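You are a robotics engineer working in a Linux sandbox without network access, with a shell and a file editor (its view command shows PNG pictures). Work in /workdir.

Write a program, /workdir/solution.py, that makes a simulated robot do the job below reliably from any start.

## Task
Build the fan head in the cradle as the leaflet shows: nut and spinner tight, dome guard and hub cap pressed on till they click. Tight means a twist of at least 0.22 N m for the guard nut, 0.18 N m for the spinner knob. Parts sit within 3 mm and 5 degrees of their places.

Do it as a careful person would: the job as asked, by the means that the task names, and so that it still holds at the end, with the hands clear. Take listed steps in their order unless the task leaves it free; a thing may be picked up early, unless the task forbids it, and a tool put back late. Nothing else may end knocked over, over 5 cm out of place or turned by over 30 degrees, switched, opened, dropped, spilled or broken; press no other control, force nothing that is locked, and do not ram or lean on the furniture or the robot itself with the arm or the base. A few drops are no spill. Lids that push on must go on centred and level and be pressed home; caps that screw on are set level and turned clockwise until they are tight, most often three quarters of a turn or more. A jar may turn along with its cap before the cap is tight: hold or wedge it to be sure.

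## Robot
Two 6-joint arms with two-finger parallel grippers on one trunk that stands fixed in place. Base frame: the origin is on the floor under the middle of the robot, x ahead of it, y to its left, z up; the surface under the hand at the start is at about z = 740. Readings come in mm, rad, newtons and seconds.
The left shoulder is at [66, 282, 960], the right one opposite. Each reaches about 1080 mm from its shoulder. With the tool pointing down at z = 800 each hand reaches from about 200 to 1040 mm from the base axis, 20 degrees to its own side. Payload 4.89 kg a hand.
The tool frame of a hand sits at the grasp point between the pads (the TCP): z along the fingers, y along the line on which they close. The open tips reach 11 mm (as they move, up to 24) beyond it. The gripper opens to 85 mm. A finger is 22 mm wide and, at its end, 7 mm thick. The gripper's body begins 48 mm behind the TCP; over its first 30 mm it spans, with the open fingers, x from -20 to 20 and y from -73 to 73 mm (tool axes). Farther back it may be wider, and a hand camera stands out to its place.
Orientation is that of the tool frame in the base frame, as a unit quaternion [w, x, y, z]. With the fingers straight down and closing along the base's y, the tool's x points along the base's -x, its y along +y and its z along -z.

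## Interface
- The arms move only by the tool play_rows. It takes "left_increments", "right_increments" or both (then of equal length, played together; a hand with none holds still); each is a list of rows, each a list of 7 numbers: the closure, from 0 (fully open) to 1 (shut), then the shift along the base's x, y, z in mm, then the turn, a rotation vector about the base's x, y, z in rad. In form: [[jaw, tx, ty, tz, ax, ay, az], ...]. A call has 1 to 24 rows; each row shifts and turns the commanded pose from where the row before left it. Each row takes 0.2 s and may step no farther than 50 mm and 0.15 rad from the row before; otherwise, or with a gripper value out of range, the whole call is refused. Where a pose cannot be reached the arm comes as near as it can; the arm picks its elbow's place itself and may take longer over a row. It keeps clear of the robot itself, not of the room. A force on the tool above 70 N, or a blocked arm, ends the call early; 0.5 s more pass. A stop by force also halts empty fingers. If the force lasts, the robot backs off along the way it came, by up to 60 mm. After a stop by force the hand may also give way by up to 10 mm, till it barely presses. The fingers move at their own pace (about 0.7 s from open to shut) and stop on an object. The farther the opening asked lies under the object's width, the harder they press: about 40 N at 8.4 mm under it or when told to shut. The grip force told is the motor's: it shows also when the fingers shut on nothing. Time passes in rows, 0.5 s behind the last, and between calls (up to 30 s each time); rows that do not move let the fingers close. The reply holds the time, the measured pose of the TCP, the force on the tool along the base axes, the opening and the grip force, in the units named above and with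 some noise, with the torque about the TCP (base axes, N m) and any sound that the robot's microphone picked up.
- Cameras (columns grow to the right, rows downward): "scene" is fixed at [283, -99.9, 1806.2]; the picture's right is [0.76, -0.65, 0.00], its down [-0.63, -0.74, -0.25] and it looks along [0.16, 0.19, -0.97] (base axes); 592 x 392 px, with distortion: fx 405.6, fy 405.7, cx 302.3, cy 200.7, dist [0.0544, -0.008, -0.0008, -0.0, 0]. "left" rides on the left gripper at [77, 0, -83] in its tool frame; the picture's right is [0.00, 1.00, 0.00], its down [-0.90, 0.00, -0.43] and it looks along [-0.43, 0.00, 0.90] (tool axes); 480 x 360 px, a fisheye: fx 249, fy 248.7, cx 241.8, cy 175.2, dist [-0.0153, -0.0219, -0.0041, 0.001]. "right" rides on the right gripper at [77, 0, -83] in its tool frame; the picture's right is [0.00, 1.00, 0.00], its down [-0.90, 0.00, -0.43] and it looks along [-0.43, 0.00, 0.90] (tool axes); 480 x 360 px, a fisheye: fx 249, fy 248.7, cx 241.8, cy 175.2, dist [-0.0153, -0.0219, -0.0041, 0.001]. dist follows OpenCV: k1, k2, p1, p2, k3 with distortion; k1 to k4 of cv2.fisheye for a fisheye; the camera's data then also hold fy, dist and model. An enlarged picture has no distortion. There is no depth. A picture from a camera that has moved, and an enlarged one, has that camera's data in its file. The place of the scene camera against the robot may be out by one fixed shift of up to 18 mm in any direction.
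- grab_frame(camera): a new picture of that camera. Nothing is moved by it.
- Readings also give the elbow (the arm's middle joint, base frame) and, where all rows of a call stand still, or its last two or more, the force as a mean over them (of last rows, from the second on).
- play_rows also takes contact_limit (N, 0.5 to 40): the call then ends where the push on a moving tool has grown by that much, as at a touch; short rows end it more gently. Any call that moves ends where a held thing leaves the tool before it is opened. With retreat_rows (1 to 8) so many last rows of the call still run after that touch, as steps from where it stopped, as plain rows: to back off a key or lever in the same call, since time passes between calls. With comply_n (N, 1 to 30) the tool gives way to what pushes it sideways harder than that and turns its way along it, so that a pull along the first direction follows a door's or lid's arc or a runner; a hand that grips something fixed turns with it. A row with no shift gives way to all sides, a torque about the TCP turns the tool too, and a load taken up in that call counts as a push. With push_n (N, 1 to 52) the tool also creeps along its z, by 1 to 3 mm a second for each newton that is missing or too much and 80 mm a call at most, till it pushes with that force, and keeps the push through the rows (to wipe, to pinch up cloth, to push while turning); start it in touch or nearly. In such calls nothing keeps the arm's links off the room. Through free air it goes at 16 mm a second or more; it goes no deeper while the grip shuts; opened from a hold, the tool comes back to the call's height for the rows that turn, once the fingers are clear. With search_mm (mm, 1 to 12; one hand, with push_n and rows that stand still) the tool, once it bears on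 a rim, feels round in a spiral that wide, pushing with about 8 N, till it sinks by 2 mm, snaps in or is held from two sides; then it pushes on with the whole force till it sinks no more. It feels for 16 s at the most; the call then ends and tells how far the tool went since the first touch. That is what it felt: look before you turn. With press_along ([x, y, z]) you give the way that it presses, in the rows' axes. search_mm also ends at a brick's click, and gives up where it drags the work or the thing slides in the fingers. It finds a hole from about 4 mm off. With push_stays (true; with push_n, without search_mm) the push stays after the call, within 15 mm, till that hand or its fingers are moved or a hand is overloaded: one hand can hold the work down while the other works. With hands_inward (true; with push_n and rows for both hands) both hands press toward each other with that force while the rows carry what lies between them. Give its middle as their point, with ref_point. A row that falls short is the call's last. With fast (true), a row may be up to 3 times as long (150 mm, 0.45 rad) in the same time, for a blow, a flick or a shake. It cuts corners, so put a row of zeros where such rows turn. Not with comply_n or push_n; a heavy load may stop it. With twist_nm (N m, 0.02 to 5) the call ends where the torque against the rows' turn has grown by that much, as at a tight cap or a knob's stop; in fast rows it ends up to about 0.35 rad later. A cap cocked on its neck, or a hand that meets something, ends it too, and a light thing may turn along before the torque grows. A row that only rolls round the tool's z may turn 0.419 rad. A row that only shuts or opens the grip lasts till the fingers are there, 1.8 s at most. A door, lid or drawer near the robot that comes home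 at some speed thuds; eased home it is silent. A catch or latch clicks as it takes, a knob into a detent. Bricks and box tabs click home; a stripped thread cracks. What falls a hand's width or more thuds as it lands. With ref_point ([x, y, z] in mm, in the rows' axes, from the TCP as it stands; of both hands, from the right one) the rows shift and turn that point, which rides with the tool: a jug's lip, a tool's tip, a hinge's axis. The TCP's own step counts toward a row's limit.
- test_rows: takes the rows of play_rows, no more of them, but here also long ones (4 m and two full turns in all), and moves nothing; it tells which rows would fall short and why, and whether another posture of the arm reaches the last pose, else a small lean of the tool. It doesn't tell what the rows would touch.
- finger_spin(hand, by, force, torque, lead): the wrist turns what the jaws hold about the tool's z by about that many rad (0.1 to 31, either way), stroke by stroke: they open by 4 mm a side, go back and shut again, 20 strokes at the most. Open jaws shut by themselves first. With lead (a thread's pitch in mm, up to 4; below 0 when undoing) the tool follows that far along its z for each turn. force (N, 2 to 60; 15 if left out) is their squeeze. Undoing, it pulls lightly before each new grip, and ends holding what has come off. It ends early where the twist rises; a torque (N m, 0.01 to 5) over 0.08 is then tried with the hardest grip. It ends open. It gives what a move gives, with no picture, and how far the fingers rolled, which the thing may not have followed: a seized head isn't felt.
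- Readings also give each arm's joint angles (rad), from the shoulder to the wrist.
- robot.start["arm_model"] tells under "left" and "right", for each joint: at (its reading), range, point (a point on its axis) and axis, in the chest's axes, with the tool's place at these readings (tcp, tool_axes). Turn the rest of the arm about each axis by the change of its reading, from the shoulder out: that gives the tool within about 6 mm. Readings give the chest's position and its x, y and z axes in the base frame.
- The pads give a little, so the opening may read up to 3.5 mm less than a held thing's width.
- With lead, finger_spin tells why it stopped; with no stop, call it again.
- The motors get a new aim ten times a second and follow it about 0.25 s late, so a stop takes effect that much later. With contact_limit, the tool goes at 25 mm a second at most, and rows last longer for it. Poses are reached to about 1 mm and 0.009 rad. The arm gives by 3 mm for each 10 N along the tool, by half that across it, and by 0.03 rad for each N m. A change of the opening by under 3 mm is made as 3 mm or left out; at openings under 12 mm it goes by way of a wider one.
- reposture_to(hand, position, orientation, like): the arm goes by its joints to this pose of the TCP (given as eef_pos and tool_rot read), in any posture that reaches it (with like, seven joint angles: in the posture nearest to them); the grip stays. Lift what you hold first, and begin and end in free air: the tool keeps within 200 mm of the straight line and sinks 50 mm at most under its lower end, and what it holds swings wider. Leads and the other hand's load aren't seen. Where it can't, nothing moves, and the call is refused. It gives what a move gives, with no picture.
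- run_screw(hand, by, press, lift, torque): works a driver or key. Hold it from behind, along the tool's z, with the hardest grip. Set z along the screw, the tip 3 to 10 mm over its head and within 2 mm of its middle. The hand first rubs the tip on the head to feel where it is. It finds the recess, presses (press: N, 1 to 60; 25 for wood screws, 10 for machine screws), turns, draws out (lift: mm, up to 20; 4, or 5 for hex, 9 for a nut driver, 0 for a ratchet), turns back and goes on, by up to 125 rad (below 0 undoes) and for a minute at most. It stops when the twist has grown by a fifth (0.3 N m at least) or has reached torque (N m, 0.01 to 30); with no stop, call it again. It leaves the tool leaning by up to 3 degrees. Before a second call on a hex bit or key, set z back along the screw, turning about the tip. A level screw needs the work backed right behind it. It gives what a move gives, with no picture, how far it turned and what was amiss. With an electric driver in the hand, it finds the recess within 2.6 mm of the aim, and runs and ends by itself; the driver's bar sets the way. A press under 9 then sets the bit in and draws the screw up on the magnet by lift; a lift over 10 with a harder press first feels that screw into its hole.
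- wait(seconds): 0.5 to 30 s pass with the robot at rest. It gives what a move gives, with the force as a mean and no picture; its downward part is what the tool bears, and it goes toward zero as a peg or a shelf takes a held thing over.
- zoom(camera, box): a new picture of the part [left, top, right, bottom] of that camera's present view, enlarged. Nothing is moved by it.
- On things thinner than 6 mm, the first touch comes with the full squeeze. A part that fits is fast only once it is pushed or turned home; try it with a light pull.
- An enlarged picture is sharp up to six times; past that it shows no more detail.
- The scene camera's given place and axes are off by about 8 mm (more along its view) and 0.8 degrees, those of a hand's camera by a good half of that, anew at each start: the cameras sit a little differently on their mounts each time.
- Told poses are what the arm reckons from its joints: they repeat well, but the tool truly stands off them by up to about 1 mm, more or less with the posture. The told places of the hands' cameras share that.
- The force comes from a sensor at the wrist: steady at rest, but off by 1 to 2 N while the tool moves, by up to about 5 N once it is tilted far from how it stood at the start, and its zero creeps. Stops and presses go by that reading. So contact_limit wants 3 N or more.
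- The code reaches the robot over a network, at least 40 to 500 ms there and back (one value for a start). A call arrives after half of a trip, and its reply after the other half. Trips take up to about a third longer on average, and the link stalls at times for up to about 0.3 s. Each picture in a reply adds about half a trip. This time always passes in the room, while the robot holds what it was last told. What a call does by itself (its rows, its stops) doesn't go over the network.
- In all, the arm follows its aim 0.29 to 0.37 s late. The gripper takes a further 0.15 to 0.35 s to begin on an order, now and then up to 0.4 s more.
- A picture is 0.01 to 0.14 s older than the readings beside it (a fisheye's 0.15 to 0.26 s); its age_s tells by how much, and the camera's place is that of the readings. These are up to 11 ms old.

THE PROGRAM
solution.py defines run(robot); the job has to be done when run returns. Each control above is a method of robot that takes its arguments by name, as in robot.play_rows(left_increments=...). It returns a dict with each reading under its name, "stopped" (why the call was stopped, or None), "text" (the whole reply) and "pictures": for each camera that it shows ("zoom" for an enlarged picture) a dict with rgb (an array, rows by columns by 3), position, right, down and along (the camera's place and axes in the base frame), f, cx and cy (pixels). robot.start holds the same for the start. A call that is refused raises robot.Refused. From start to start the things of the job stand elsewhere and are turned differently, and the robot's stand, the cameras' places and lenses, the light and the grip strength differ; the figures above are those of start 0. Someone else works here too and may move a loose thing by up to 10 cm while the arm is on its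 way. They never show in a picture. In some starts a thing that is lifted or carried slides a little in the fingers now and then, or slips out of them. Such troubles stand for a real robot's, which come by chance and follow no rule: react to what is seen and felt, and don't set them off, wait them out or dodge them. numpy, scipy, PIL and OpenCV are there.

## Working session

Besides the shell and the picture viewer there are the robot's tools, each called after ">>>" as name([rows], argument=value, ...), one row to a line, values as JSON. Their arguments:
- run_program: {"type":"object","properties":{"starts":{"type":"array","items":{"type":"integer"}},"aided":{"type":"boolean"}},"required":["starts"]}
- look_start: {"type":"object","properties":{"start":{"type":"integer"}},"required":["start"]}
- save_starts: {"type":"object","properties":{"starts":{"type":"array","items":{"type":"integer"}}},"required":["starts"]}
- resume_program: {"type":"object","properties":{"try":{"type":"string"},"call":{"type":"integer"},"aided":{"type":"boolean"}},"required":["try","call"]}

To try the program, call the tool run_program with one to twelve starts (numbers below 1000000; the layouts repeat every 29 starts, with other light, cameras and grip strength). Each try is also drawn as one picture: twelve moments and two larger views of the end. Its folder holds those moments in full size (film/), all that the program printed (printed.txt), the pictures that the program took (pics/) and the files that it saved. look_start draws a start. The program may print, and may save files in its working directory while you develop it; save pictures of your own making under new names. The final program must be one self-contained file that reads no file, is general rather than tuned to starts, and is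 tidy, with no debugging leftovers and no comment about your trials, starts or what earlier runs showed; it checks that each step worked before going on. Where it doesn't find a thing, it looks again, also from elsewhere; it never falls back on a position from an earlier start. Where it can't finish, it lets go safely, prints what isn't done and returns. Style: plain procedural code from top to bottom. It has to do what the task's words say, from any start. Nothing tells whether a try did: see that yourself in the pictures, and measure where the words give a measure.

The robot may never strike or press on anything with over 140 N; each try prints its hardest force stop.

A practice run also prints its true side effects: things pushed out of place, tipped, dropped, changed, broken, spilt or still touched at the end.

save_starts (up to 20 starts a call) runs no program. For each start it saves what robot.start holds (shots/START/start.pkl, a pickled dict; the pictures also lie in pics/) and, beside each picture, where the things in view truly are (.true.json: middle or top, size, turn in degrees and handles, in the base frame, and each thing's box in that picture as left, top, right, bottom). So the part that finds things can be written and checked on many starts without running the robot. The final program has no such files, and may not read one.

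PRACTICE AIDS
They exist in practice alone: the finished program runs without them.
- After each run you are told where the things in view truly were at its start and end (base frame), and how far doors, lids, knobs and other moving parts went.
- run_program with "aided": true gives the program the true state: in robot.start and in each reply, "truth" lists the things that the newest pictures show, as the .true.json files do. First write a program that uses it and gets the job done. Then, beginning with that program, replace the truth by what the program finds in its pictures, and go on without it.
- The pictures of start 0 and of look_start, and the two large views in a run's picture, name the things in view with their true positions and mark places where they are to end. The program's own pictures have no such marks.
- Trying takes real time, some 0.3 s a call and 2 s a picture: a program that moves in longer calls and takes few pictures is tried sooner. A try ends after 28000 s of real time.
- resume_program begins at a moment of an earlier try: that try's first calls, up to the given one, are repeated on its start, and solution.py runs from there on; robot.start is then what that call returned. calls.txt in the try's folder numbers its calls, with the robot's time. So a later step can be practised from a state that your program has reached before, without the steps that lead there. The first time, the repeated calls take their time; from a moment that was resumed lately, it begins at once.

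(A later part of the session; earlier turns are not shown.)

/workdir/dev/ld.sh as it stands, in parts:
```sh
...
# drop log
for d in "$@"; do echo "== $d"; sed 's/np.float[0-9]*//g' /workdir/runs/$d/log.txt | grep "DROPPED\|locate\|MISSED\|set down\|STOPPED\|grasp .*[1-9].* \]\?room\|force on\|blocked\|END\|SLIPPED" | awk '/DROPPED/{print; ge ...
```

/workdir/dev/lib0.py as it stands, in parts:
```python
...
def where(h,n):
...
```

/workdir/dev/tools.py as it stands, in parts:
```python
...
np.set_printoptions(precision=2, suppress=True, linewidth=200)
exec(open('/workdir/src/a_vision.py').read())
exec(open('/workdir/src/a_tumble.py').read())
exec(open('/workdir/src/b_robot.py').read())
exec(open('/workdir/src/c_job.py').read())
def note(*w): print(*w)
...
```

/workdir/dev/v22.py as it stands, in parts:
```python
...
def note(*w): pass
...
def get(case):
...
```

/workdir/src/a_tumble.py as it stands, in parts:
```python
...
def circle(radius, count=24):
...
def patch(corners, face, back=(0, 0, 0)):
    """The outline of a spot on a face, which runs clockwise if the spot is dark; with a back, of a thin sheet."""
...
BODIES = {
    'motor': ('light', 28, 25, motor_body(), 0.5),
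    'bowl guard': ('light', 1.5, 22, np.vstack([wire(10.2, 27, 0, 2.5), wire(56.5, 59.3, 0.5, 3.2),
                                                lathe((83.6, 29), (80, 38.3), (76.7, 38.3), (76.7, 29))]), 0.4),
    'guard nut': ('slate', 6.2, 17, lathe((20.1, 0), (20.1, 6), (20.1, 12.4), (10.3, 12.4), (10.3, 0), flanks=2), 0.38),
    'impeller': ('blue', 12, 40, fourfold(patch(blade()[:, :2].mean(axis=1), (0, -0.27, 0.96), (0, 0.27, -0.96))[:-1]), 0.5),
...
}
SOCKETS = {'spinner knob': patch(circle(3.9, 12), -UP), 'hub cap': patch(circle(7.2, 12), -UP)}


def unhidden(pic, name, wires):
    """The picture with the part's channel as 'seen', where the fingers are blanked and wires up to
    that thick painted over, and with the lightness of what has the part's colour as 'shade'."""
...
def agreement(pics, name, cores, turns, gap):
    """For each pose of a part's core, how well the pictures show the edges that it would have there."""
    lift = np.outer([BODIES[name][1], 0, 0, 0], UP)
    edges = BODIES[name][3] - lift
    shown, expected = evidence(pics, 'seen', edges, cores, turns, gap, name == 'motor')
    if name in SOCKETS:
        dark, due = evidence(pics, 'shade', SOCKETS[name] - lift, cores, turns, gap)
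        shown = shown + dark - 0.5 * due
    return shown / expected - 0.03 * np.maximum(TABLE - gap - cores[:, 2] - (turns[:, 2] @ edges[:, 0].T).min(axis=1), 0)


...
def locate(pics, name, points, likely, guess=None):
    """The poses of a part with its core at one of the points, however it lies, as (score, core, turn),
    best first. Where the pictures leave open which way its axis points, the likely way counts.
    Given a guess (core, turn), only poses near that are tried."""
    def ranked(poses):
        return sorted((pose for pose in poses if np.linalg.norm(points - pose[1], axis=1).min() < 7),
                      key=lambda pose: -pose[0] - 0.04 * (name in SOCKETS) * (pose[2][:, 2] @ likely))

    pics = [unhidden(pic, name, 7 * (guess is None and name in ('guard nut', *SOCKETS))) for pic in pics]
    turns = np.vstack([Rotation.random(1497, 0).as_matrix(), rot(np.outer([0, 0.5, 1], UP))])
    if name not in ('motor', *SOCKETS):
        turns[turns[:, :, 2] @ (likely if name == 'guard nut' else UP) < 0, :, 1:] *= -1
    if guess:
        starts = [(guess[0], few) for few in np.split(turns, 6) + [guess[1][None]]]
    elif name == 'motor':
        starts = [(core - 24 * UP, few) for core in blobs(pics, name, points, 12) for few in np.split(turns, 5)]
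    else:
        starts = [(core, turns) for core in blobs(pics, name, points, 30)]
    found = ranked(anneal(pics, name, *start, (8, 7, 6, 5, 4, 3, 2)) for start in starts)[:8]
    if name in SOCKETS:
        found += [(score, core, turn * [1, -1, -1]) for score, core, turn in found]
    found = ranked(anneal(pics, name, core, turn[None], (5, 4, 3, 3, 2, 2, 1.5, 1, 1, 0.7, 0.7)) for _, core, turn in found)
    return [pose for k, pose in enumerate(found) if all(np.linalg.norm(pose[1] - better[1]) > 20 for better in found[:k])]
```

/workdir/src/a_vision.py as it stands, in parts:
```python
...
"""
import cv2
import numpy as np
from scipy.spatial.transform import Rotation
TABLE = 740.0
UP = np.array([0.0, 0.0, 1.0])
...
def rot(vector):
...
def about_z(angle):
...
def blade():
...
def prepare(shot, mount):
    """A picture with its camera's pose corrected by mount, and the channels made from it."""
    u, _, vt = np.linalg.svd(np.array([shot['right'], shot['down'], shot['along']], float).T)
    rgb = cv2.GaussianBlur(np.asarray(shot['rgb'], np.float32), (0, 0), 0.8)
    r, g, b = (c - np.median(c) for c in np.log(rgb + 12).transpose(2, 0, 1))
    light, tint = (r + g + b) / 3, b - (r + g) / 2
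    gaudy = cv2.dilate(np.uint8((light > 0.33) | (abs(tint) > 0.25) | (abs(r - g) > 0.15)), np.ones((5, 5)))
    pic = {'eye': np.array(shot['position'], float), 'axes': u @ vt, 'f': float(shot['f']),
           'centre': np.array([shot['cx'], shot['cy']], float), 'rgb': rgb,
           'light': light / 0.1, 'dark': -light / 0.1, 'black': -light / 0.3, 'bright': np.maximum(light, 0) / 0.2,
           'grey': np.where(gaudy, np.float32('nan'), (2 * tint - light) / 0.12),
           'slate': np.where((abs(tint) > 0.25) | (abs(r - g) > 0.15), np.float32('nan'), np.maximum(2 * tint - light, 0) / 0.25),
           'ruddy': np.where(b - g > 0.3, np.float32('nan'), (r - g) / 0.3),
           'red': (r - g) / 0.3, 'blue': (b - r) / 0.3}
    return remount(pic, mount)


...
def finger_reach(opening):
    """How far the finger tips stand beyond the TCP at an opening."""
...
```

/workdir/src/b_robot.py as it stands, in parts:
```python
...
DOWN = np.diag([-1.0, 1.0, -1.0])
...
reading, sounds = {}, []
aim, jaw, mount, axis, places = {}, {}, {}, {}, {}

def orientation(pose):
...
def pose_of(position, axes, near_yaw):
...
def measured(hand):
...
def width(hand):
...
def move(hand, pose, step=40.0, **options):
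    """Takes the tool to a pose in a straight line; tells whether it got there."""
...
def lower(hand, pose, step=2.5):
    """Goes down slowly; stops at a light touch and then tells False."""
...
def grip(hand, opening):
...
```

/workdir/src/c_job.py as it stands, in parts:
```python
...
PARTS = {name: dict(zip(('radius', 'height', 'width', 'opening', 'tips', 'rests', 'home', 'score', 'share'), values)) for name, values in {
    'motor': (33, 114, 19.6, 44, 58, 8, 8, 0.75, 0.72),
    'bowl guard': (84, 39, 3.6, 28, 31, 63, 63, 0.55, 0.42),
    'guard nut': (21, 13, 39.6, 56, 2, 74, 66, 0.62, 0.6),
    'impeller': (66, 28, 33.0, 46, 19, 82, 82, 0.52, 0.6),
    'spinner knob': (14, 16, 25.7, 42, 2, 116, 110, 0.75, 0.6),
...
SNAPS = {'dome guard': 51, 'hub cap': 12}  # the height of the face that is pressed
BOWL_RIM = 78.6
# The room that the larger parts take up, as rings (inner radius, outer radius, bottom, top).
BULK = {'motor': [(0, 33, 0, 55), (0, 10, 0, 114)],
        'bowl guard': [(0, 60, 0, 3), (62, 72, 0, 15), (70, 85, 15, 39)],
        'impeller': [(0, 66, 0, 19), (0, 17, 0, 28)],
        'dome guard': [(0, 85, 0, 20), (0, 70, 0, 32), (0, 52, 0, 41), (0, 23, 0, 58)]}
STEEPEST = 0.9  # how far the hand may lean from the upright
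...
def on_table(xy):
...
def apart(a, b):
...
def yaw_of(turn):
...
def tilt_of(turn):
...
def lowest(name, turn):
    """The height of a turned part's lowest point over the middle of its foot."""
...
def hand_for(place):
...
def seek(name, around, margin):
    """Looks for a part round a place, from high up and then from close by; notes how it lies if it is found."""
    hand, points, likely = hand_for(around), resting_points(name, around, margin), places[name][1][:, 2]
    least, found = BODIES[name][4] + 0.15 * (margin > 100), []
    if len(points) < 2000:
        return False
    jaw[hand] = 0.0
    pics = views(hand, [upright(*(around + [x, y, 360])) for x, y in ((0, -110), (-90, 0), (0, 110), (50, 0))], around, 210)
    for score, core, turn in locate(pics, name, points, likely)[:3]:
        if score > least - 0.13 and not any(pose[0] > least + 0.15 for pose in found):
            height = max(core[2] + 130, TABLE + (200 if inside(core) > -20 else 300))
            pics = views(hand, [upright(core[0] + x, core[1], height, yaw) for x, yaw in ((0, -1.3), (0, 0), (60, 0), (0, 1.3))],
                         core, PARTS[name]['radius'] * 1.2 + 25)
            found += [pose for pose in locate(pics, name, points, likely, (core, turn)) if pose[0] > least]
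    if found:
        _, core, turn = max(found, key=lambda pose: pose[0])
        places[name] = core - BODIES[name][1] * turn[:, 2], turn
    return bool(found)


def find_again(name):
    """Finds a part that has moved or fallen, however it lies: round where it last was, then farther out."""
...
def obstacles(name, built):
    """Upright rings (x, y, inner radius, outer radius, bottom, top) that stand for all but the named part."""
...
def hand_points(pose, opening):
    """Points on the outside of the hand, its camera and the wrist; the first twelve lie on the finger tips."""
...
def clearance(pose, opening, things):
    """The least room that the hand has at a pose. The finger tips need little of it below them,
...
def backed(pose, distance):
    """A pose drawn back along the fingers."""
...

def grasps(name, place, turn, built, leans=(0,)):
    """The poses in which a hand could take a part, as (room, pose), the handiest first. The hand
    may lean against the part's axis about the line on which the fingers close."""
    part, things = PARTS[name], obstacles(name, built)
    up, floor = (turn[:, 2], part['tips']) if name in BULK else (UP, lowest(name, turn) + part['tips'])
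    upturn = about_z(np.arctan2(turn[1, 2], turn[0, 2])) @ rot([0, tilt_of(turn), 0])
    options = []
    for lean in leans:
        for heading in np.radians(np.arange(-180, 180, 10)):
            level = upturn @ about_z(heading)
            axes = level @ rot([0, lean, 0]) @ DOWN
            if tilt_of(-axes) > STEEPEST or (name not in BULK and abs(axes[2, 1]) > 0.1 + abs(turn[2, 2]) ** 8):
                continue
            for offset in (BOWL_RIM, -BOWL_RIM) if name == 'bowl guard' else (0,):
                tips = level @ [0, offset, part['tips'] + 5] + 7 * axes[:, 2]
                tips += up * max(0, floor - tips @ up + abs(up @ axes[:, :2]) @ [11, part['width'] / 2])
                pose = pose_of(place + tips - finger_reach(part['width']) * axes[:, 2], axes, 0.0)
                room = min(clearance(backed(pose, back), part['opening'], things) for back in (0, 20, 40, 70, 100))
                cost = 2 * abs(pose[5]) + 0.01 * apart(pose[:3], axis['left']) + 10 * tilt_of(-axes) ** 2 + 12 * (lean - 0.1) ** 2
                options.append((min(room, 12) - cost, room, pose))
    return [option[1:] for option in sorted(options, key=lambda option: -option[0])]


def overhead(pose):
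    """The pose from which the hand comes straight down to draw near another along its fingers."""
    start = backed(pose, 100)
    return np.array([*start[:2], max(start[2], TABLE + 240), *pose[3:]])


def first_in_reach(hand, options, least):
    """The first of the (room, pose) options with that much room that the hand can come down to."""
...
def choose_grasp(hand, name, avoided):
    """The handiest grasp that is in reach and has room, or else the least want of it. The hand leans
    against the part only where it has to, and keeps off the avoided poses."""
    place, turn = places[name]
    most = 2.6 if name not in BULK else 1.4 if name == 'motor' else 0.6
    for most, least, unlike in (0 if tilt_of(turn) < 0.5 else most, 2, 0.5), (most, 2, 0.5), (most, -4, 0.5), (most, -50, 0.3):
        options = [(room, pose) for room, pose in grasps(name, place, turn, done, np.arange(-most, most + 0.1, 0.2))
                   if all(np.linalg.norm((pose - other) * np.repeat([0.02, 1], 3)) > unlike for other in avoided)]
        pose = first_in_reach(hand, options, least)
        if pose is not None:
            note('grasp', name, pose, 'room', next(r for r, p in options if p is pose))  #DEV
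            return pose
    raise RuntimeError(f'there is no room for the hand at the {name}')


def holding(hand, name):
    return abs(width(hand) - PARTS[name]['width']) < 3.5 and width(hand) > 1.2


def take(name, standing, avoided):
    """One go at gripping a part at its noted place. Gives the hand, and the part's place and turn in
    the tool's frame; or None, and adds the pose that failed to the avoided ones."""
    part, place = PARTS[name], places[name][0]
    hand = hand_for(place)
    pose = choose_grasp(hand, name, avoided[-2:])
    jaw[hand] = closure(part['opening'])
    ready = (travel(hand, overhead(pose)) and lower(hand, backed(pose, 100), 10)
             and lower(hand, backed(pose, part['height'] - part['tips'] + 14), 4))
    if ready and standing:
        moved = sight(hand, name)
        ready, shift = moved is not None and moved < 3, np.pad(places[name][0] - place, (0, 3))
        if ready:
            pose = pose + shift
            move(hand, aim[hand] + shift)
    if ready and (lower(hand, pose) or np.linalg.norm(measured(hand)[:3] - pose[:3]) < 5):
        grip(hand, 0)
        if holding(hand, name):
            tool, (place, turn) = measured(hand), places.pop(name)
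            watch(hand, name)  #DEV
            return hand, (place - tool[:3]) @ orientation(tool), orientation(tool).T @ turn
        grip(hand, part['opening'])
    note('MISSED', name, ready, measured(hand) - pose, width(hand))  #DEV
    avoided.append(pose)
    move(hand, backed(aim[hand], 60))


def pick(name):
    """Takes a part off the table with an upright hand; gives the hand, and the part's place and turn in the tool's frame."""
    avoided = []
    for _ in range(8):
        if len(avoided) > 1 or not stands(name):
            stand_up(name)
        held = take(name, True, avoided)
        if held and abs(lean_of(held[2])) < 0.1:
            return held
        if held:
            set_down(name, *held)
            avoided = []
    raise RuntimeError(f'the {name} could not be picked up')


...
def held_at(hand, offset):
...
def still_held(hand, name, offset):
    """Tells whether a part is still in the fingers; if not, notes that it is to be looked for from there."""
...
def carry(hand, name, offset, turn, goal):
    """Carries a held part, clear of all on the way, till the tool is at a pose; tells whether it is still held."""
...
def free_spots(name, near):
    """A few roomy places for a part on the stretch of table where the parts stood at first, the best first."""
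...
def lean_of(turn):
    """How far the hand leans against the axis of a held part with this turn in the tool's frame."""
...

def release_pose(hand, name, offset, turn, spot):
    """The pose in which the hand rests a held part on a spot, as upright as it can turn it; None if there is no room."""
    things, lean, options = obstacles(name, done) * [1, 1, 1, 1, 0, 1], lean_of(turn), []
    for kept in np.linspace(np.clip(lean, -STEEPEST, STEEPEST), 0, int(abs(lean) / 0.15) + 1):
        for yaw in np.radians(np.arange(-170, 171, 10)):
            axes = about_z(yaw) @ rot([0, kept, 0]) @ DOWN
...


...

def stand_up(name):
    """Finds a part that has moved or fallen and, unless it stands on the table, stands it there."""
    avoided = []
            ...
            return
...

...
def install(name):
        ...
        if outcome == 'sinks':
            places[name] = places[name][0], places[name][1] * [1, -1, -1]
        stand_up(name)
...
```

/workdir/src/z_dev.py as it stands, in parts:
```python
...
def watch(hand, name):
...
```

```bash
cd /workdir; sed 's/np.float[0-9]*//g; s/  */ /g' runs/036_start7/log.txt | tail -16 | cut -c1-200; tail -22 runs/036_start7/calls.txt | cut -c1-150; for d in runs/029_* runs/03[0-6]_*; do grep -h -A1 "inspect hub cap" $d/log.txt | grep TRUE | sed 's/.*\], \[//; s/\].*//' ; done | sort | uniq -c; python3 dev/v24.py 036_start5:46:0123 036_start5:54:12
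```

```text
[1851.7] sight hub cap [ 412.92 -147.71 740. ] -85.4 [0.98, 0.97, 0.32]
 TRUE ([413.0, -149.0], [740.0, 752.0], 'tilt', 0, 'yaw', -122.0)
[1851.7] grasp hub cap [ 412.92 -147.71 764.92 0. -0. -0.17] room 12.92
[1864.2] sight hub cap [ 412.3 -147.92 740. ] -85.4 [0.97, 0.95, 0.47]
 TRUE ([413.0, -149.0], [740.0, 752.0], 'tilt', 0, 'yaw', -122.0)
[1872.2] HELD hub cap [ -0.72 -0.04 18.9 0. -112.24] tool [ 412.3 -147.8 935.9 -0. 0. -0.17] w 35.6
[1874.3] HELD hub cap [ -0.47 -0.13 17.3 1. -104.77] tool [439.6 21.1 935.3 0. 0. -0. ] w 35.6
[1874.3] shares 0.89 0.91 [-0.64 0.93 -0.12] [-0.83 0.95 0.12]
[1874.3] in hand hub cap was [ 0.08 -0.08 25. ] now [-0.56 0.84 24.88] tilt [ 0.56 -0.23] yaw -75.85 at [440.06 21.99 910.42]
 TRUE ([440.0, 21.0], [911.0, 924.0], 'tilt', 1, 'yaw', -105.0)
[1878.8] seat hub cap (0, 0) foot 144.3 of 145 at [ 0.32 -0.04 144.33] F [-0.8, -0.8, 3.0]
[1880.1] ! play_rows ['heard: snap']
[1889.2] press 20 None [439.4 21.4 921.8 0. -0. -0. ] [-3.8, -4.9, 19.1]
[1894.6] inspect hub cap [ 0.26 -0.07 0.55] [-0.17 -0.04] 0.9
 TRUE ([440.0, 20.0], [885.0, 898.0], 'tilt', 0, 'yaw', -105.0)
[1896.5] END ['motor', 'bowl guard', 'guard nut', 'impeller', 'spinner knob', 'dome guard', 'hub cap'] 154.38
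865 1864.2 s play_rows
866 1864.2 s zoom
867 1865.5 s play_rows
868 1868.2 s play_rows
869 1870.2 s play_rows
870 1872.2 s play_rows
871 1874.3 s play_rows
872 1874.3 s zoom
873 1875.6 s play_rows
874 1878.8 s play_rows
875 1880.1 s play_rows
876 1881.3 s play_rows
877 1882.6 s play_rows
878 1883.9 s play_rows
879 1887.0 s play_rows
880 1889.2 s play_rows
881 1890.5 s play_rows
882 1891.7 s play_rows
883 1893.3 s play_rows
884 1894.6 s play_rows
885 1894.6 s zoom
886 1896.5 s play_rows
     21 884.0, 896.0
      2 885.0, 898.0
```

View /workdir/dev/m1.png

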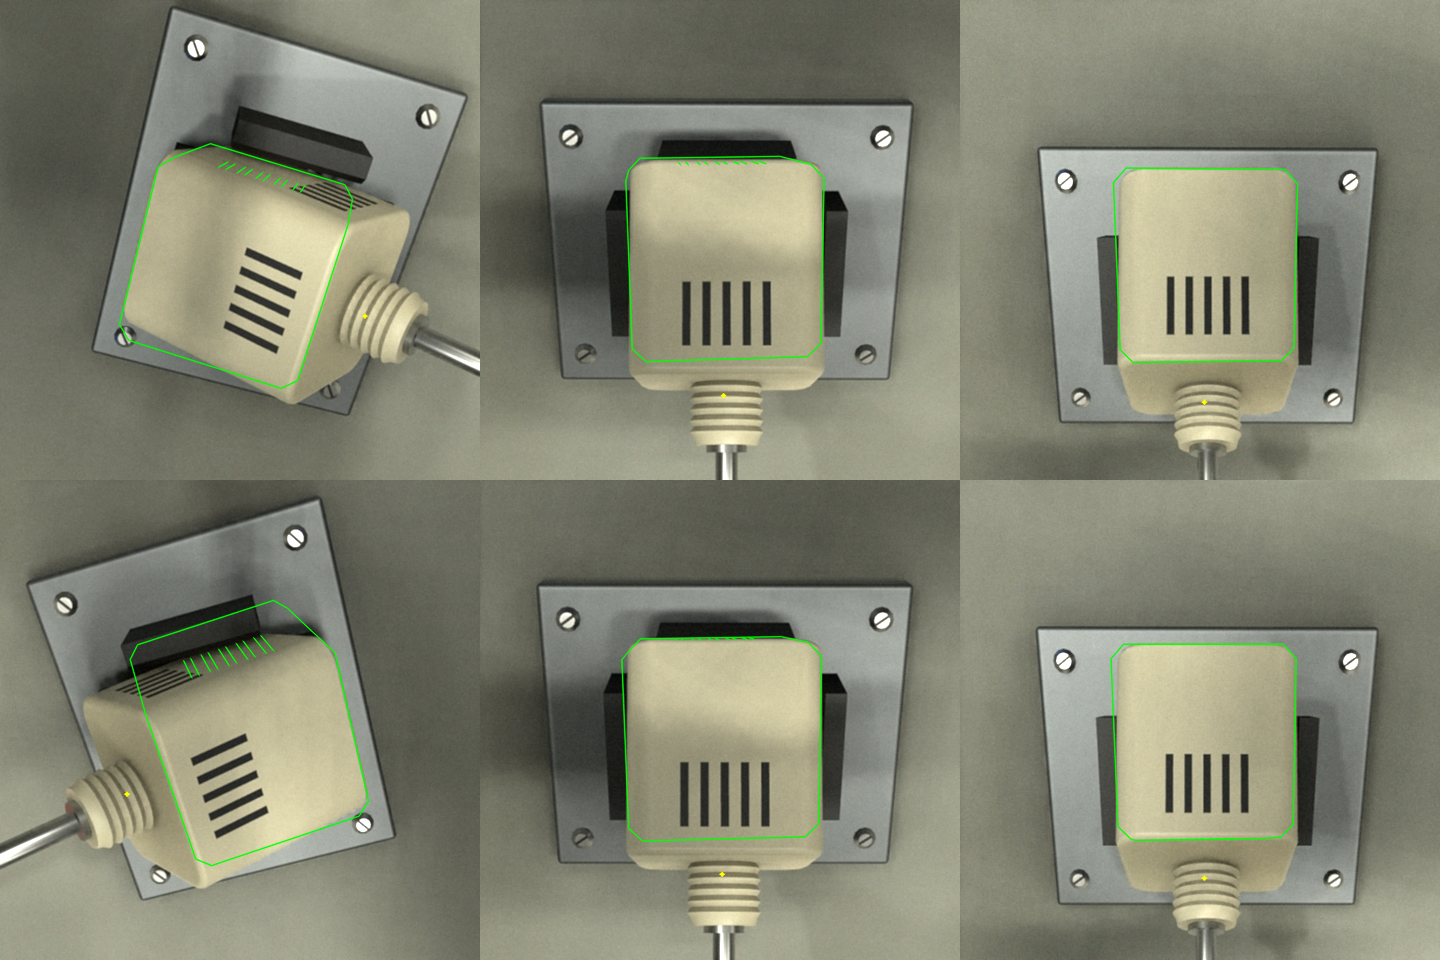

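```bash
cd /workdir; python3 - <<'E'
p='src/a_vision.py'; s=open(p).read()
s=s.replace("""           'ruddy': np.where(b - g > 0.3, np.float32('nan'), (r - g) / 0.3),\n""","")
s=s.replace("""'red': (r - g) / 0.3,""","""'red': (r - g) / 0.3, 'ruddy': np.maximum(r - g, 0) / 0.3,""")
open(p,'w').write(s)

p='src/a_tumble.py'; s=open(p).read()
s=s.replace("""SOCKETS = {'spinner knob': patch(circle(3.9, 12), -UP), 'hub cap': patch(circle(7.2, 12), -UP)}
""","""SOCKETS = {'spinner knob': patch(circle(3.9, 12), -UP), 'hub cap': patch(circle(7.2, 12), -UP)}
FLIP = np.diag([1.0, -1.0, -1.0])
# The turns about its core that leave a part looking much the same.
TWINS = {'motor': [FLIP, *rot(circle(np.pi / 2, 4))], 'spinner knob': [FLIP], 'hub cap': [FLIP], 'dome guard': [FLIP]}
""")
s=s.replace("if name not in ('motor', *SOCKETS):","if name not in TWINS:")
s=s.replace("""    if name in SOCKETS:
        found += [(score, core, turn * [1, -1, -1]) for score, core, turn in found]
""","""    found += [(score, core, turn @ twin) for score, core, turn in found[:4] for twin in TWINS.get(name, [])]
""")
open(p,'w').write(s)

p='src/b_robot.py'; s=open(p).read()
s=s.replace("aim, jaw, mount, axis, places = {}, {}, {}, {}, {}","aim, jaw, hold, mount, axis, places = {}, {}, {}, {}, {}, {}")
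open(p,'w').write(s)

p='src/c_job.py'; s=open(p).read()
def swap(start, end, new):
    global s
    i=s.index(start); j=s.index(end,i) if end else len(s)
    s=s[:i]+new+s[j:]
s=s.replace("BOWL_RIM = 78.6\n",'''# The holds that are not round a part's axis, with the spots on the part that the pads go to: the
# bowl by its rim; and, for turning them over, the dome by its rim and the impeller by a blade.
RIM_HOLD = {'spots': [(0, 78.6, 36), (0, -78.6, 36)]}
UPTURNED = {'dome guard': {'width': 4.2, 'opening': 28, 'tips': 50, 'spots': [(0, 82, 55), (0, -82, 55)], 'lean': 1.2},
            'impeller': {'width': 51, 'opening': 66, 'tips': 2, 'spots': [(41, 0, 16)], 'lean': 0.85}}
''')
s=s.replace("""        places[name] = core - BODIES[name][1] * turn[:, 2], turn
    return bool(found)""","""        place = core - BODIES[name][1] * turn[:, 2]
        if name == 'impeller' and tilt_of(turn) < 0.2 and 6 < place[2] - TABLE < 15:  # blades this high: it stands on its head
            place, turn = place + 19.4 * turn[:, 2], turn @ FLIP
        places[name] = place, turn
    return bool(found)""")
swap("def grasps(","def overhead(",'''def hold_for(name, turn):
    """The figures for gripping a part that lies with that turn; for an upturned one they count from its head."""
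    usual = {**PARTS[name], 'spots': [(0, 0, PARTS[name]['tips'] + 5)], 'lean': 0}
    return {**usual, **(RIM_HOLD if name == 'bowl guard' else UPTURNED.get(name, {}) if tilt_of(turn) > 1.6 else {})}


def grasps(name, place, turn, built, leans=(0,)):
    """The poses in which a hand could take a part, as (room, pose), the handiest first. The hand
    may lean against the part's axis about the line on which the fingers close."""
    part, things, options = hold_for(name, turn), obstacles(name, built), []
    if part['lean']:
        place, turn = place + part['height'] * turn[:, 2], turn @ FLIP
    up, floor = (turn[:, 2], part['tips']) if name in BULK else (UP, lowest(name, turn) + part['tips'])
    if part['lean'] and name == 'impeller':
        frames = turn @ rot(np.outer(np.arange(4) * np.pi / 2, UP))
    else:
        frames = about_z(yaw_of(turn[:, 2:])) @ rot([0, tilt_of(turn), 0]) @ rot(np.outer(np.radians(np.arange(-180, 180, 10)), UP))
    for lean, frame, spot in itertools.product(leans, frames, part['spots']):
        axes = frame @ rot([0, lean, 0]) @ DOWN
        if tilt_of(-axes) > STEEPEST or (name not in BULK and abs(axes[2, 1]) > 0.1 + abs(turn[2, 2]) ** 8):
            continue
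        tips = frame @ spot + 7 * axes[:, 2]
        tips += up * max(0, floor - tips @ up + abs(up @ axes[:, :2]) @ [11, part['width'] / 2])
        pose = pose_of(place + tips - finger_reach(part['width']) * axes[:, 2], axes, 0.0)
        room = min(clearance(backed(pose, back), part['opening'], things) for back in (0, 20, 40, 70, 100))
        cost = 2 * abs(pose[5]) + 0.01 * apart(pose[:3], axis['left']) + 10 * tilt_of(-axes) ** 2 + 12 * (lean - 0.1) ** 2
        options.append((min(room, 12) - cost, room, pose))
    return [option[1:] for option in sorted(options, key=lambda option: -option[0])]


''')
swap("    most = 2.6 if name","        pose = first_in_reach(hand, options, least)",'''    most, lean = 2.6 if name not in BULK else 1.4 if name == 'motor' else 0.6, hold_for(name, turn)['lean']
    every = np.arange(0 if lean else -most, most + 0.1, 0.2)
    first = [lean] if lean or tilt_of(turn) < 0.5 else every
    for leans, least, unlike in (first, 2, 0.5), (every, 2, 0.5), (every, -4, 0.5), (every, -50, 0.3):
        options = [(room, pose) for room, pose in grasps(name, place, turn, done, leans)
                   if all(np.linalg.norm((pose - other) * np.repeat([0.02, 1], 3)) > unlike for other in avoided)]
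''')
s=s.replace('''def holding(hand, name):
    return abs(width(hand) - PARTS[name]['width']) < 3.5 and width(hand) > 1.2''','''def holding(hand):
    return abs(width(hand) - hold[hand]['width']) < 3.5 and width(hand) > 1.2''')
s=s.replace("holding(hand, name)","holding(hand)")
s=s.replace('''    part, place = PARTS[name], places[name][0]
    hand = hand_for(place)
    pose = choose''','''    place, turn = places[name]
    hand = hand_for(place)
    part = hold[hand] = hold_for(name, turn)
    pose = choose''')
swap("def release_pose(","def stand_up(",'''def release_pose(hand, name, offset, turn, spot, heading):
    """The pose in which the hand rests a held part on a spot, as upright as it can turn it and
    with its yaw near a heading; None if there is no room."""
    things, lean, options = obstacles(name, done) * [1, 1, 1, 1, 0, 1], lean_of(turn), []
    for kept in np.linspace(np.clip(lean, -STEEPEST, STEEPEST), 0, int(abs(lean) / 0.15) + 1):
        for yaw in np.radians(np.arange(-170, 171, 10)):
            axes = about_z(yaw) @ rot([0, kept, 0]) @ DOWN
            pose = pose_of(spot - axes @ offset - lowest(name, axes @ turn) * UP, axes, 0.0)
            pose[2] += max(0, TABLE + 2 - hand_points(pose, hold[hand]['width'])[:12, 2].min())
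            room = min(clearance(backed(pose, back), hold[hand]['opening'], things) for back in (0, 50, 100))
            options.append((min(room, 20) + 100 * abs(kept) - 2 * abs(yaw - heading) - abs(yaw - aim[hand][5]), room, pose))
    return first_in_reach(hand, [option[1:] for option in sorted(options, key=lambda option: -option[0])], 6)


def set_down(name, hand, offset, turn, heading=0.0):
    """Puts a held part on a free spot of the table and notes how it was left."""
    for spot in free_spots(name, held_at(hand, offset)):
        pose = release_pose(hand, name, offset, turn, spot, heading)
        note('set down', name, 'lean', lean_of(turn), 'at', pose)  #DEV
        if pose is None:
            continue
        if not carry(hand, name, offset, turn, pose + [0, 0, 20, 0, 0, 0]):
            return
        lower(hand, pose - [0, 0, 8, 0, 0, 0], 1.5)
        if not still_held(hand, name, offset):
            return
        if measured(hand)[2] < pose[2] + 14:
            places[name] = on_table(held_at(hand, offset)), orientation(measured(hand)) @ turn
            watch(None, None)  #DEV
            grip(hand, hold[hand]['opening'])
            withdraw(hand)
            return
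    raise RuntimeError(f'there is no room to put the {name} down')


''')
s=s.replace('''def take(name, standing, avoided):''','''def withdraw(hand):
    """Draws the open hand back along its fingers, also past the stop that comes when they leave a thing."""
    pose = backed(aim[hand], 100)
    if not move(hand, pose, 15):
        move(hand, pose, 15)


def take(name, standing, avoided):''')
s=s.replace("    move(hand, backed(aim[hand], 60))\n","    withdraw(hand)\n")
s=s.replace('''    avoided = []
    for _ in range(10):
        found = find_again(name)''','''    avoided = []
    for heading in (0, 1.6, -1.6) * 4:
        found = find_again(name)''')
s=s.replace('''        if held:
            set_down(name, *held)
            avoided = []
    raise RuntimeError(f'the {name} could not be stood up')''','''        if held:
            set_down(name, *held, heading)
            avoided = []
    raise RuntimeError(f'the {name} could not be stood up')''')
s=s.replace("places[name][1] * [1, -1, -1]","places[name][1] @ FLIP")
open(p,'w').write(s)
p='src/a_vision.py'; s=open(p).read()
s=s.replace("import cv2\n","import itertools\n\nimport cv2\n"); open(p,'w').write(s)
E
export OMP_NUM_THREADS=1; for k in wide close; do python3 dev/v22.py '035_*,036_*' $k 'motor' 2>&1 | cut -c1-220; done;  python3 dev/v22.py '035_*,036_start0,036_start7' close 'dome' 2>&1 | cut -c1-220;  python3 dev/v22.py '036_start4,036_start8' wide 'dome' 2>&1 | cut -c1-220 | tail -30
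```

```text
035_start5 motor wide 31 [(0.69, 25, 24)] [25, -1, 59] 58
036_start5 motor wide 42 [(0.7, 8, 16)] [24, -1, 59] 59
motor 21/23 score min/med (np.float64(0.72), np.float64(0.9)) false max 0.0 err mean [1.67 2.48] s 5.2
035_start5 motor close 35 [(0.64, 26, 27)] [25, -1, 59] 58
036_start5 motor close 46 [(0.64, 38, -48)] [24, -1, 59] 59
036_start5 motor close 54 [(0.66, 63, 110)] [23, -1, 58] 60
motor 20/23 score min/med (np.float64(0.66), np.float64(0.85)) false max 0.66 err mean [1.4 0.7] s 2.6
035_start0 dome guard close 151 [(0.86, 5, 1), (0.45, 20, 178)] [49, -180, 29] 0
035_start2 dome guard close 187 [(0.83, 5, 1), (0.45, 21, 179)] [48, 179, 29] 0
036_start0 dome guard close 148 [(0.87, 6, 1), (0.46, 22, 178)] [50, -182, 29] 0
036_start7 dome guard close 178 [(0.8, 5, 0), (0.44, 22, 178)] [9, -191, 29] 0
dome guard 5/9 score min/med (np.float64(0.56), np.float64(0.64)) false max 0.0 err mean [2.6 1.4] s 2.8
036_start4 dome guard wide 154 [(0.2, 86, -105), (0.19, 137, -102), (0.19, 230, -63), (0.19, 282, -72)] [98, -215, 29] 159
036_start4 dome guard wide 158 [(0.24, 307, -53), (0.23, 324, -70), (0.19, 280, -29), (0.16, 294, -53)] [98, -215, 29] 159
036_start4 dome guard wide 166 [(0.29, 236, -15), (0.26, 270, -97), (0.24, 268, -47), (0.23, 239, -49)] [98, -214, 29] 159
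036_start4 dome guard wide 170 [(0.26, 236, -38), (0.26, 213, -103), (0.25, 294, -52), (0.25, 289, -65)] [97, -214, 29] 159
036_start4 dome guard wide 174 [(0.2, 251, -61), (0.2, 240, -77), (0.19, 278, -54), (0.18, 206, -56)] [97, -213, 29] 159
036_start4 dome guard wide 186 [(0.19, 78, -63), (0.18, 87, -105), (0.15, 141, -105), (0.14, 103, -77)] [97, -212, 29] 159
036_start4 dome guard wide 190 [(0.22, 304, -56), (0.2, 306, -57), (0.2, 291, -48), (0.19, 295, -51)] [97, -212, 29] 159
036_start4 dome guard wide 198 [(0.27, 238, -15), (0.25, 297, -54), (0.25, 284, -32), (0.23, 304, -60)] [97, -211, 29] 159
036_start4 dome guard wide 202 [(0.26, 207, -103), (0.26, 240, -53), (0.25, 208, -8), (0.23, 282, -66)] [97, -211, 29] 159
036_start4 dome guard wide 206 [(0.24, 389, -98), (0.2, 373, -77), (0.2, 285, -60), (0.19, 275, -57)] [97, -210, 29] 159
036_start8 dome guard wide 157 [(0.2, 245, -60), (0.2, 234, -74), (0.2, 106, -72), (0.18, 274, -71)] [61, -226, 29] 159
036_start8 dome guard wide 161 [(0.22, 310, -52), (0.21, 299, -49), (0.2, 288, -29), (0.17, 289, -34)] [61, -226, 29] 159
036_start8 dome guard wide 169 [(0.25, 241, -28), (0.24, 297, -53), (0.23, 261, -36), (0.22, 208, -8)] [61, -225, 29] 159
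036_start8 dome guard wide 173 [(0.25, 215, -2), (0.22, 209, -3), (0.22, 234, -90), (0.2, 78, -107)] [61, -225, 29] 159
036_start8 dome guard wide 177 [(0.24, 283, -62), (0.2, 250, -60), (0.19, 211, -78), (0.16, 224, -117)] [61, -225, 29] 159
036_start8 dome guard wide 189 [(0.22, 105, -72), (0.22, 239, -75), (0.2, 273, -70), (0.19, 293, -70)] [60, -224, 29] 159
036_start8 dome guard wide 193 [(0.22, 298, -54), (0.21, 285, -29), (0.19, 307, -55)] [60, -223, 29] 159
036_start8 dome guard wide 201 [(0.26, 260, -36), (0.25, 244, -45), (0.23, 247, -56), (0.23, 232, -46)] [60, -223, 29] 159
036_start8 dome guard wide 205 [(0.25, 358, -71), (0.24, 219, -3), (0.22, 206, 0), (0.21, 232, -81)] [60, -222, 29] 159
036_start8 dome guard wide 209 [(0.25, 282, -62), (0.24, 339, -70), (0.18, 261, -58), (0.16, 232, -115)] [60, -222, 29] 159
dome guard 8/28 score min/med (np.float64(0.83), np.float64(0.865)) false max 0.44 err mean [3.75 0.  ] s 8.0
```

```bash
cd /workdir && ls src dev runs | head -120 && wc -l src/* && cat build.sh
```

```text
dev:
e1.py
e10.py
e11.py
e12.py
e13.py
e14.py
e15.py
e2.py
e3.py
e4.py
e5.py
e6.py
e7.py
e8.py
e9.py
g1.py
g2.py
g3.py
geo.py
layouts.py
ld.sh
lg.sh
lib0.py
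m1.png
m2.png
m3.png
mont.py
ortho_scene.py
par.pkl
pf.py
pick2.py
src_v1
src_v2
src_v3
t1.py
t2.py
t3.py
t_grasp.py
t_leaf.py
tools.py
truths.py
v1.py
v10.py
v11.py
v12.py
v13.py
v14.py
v15.py
v16.py
v2.py
v20.py
v21.py
v22.py
v23.py
v24.py
v25.py
v26.py
v27.py
v3.py
v4.py
v5.py
v6.py
v7.py
v8.py
v9.py
x_cap.py
x_drop.py
x_push.py

runs:
003_start0
004_start0
005_start0
006_start0
007_start0
008_start0
009_start0
010_start0
011_start0
012_start0
013_start0
014_start0
015_start0
016_start0
017_start0
018_start0
019_start0
020_start0
021_start0
022_start29
022_start30
022_start31
022_start32
022_start33
022_start34
022_start35
022_start36
022_start37
022_start38
022_start39
022_start40
023_start0
024_start0
025_start0
025_start1
026_start1
026_start2
026_start3
026_start4
026_start5
026_start6
026_start7
026_start8
027_start4
028_start5
029_start1
029_start10
029_start11
029_start12
  156 src/a_tumble.py
  245 src/a_vision.py
  140 src/b_robot.py
  706 src/c_job.py
   77 src/z_dev.py
 1324 total
#!/bin/bash
cd /workdir
if [ "$1" = final ]; then cat src/a_vision.py src/a_tumble.py src/b_robot.py src/c_job.py | grep -v '#DEV$' > solution.py
else cat src/a_vision.py src/a_tumble.py src/b_robot.py src/c_job.py src/z_dev.py $2 > solution.py; fi
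python3 -m py_compile solution.py && wc -l solution.py
```

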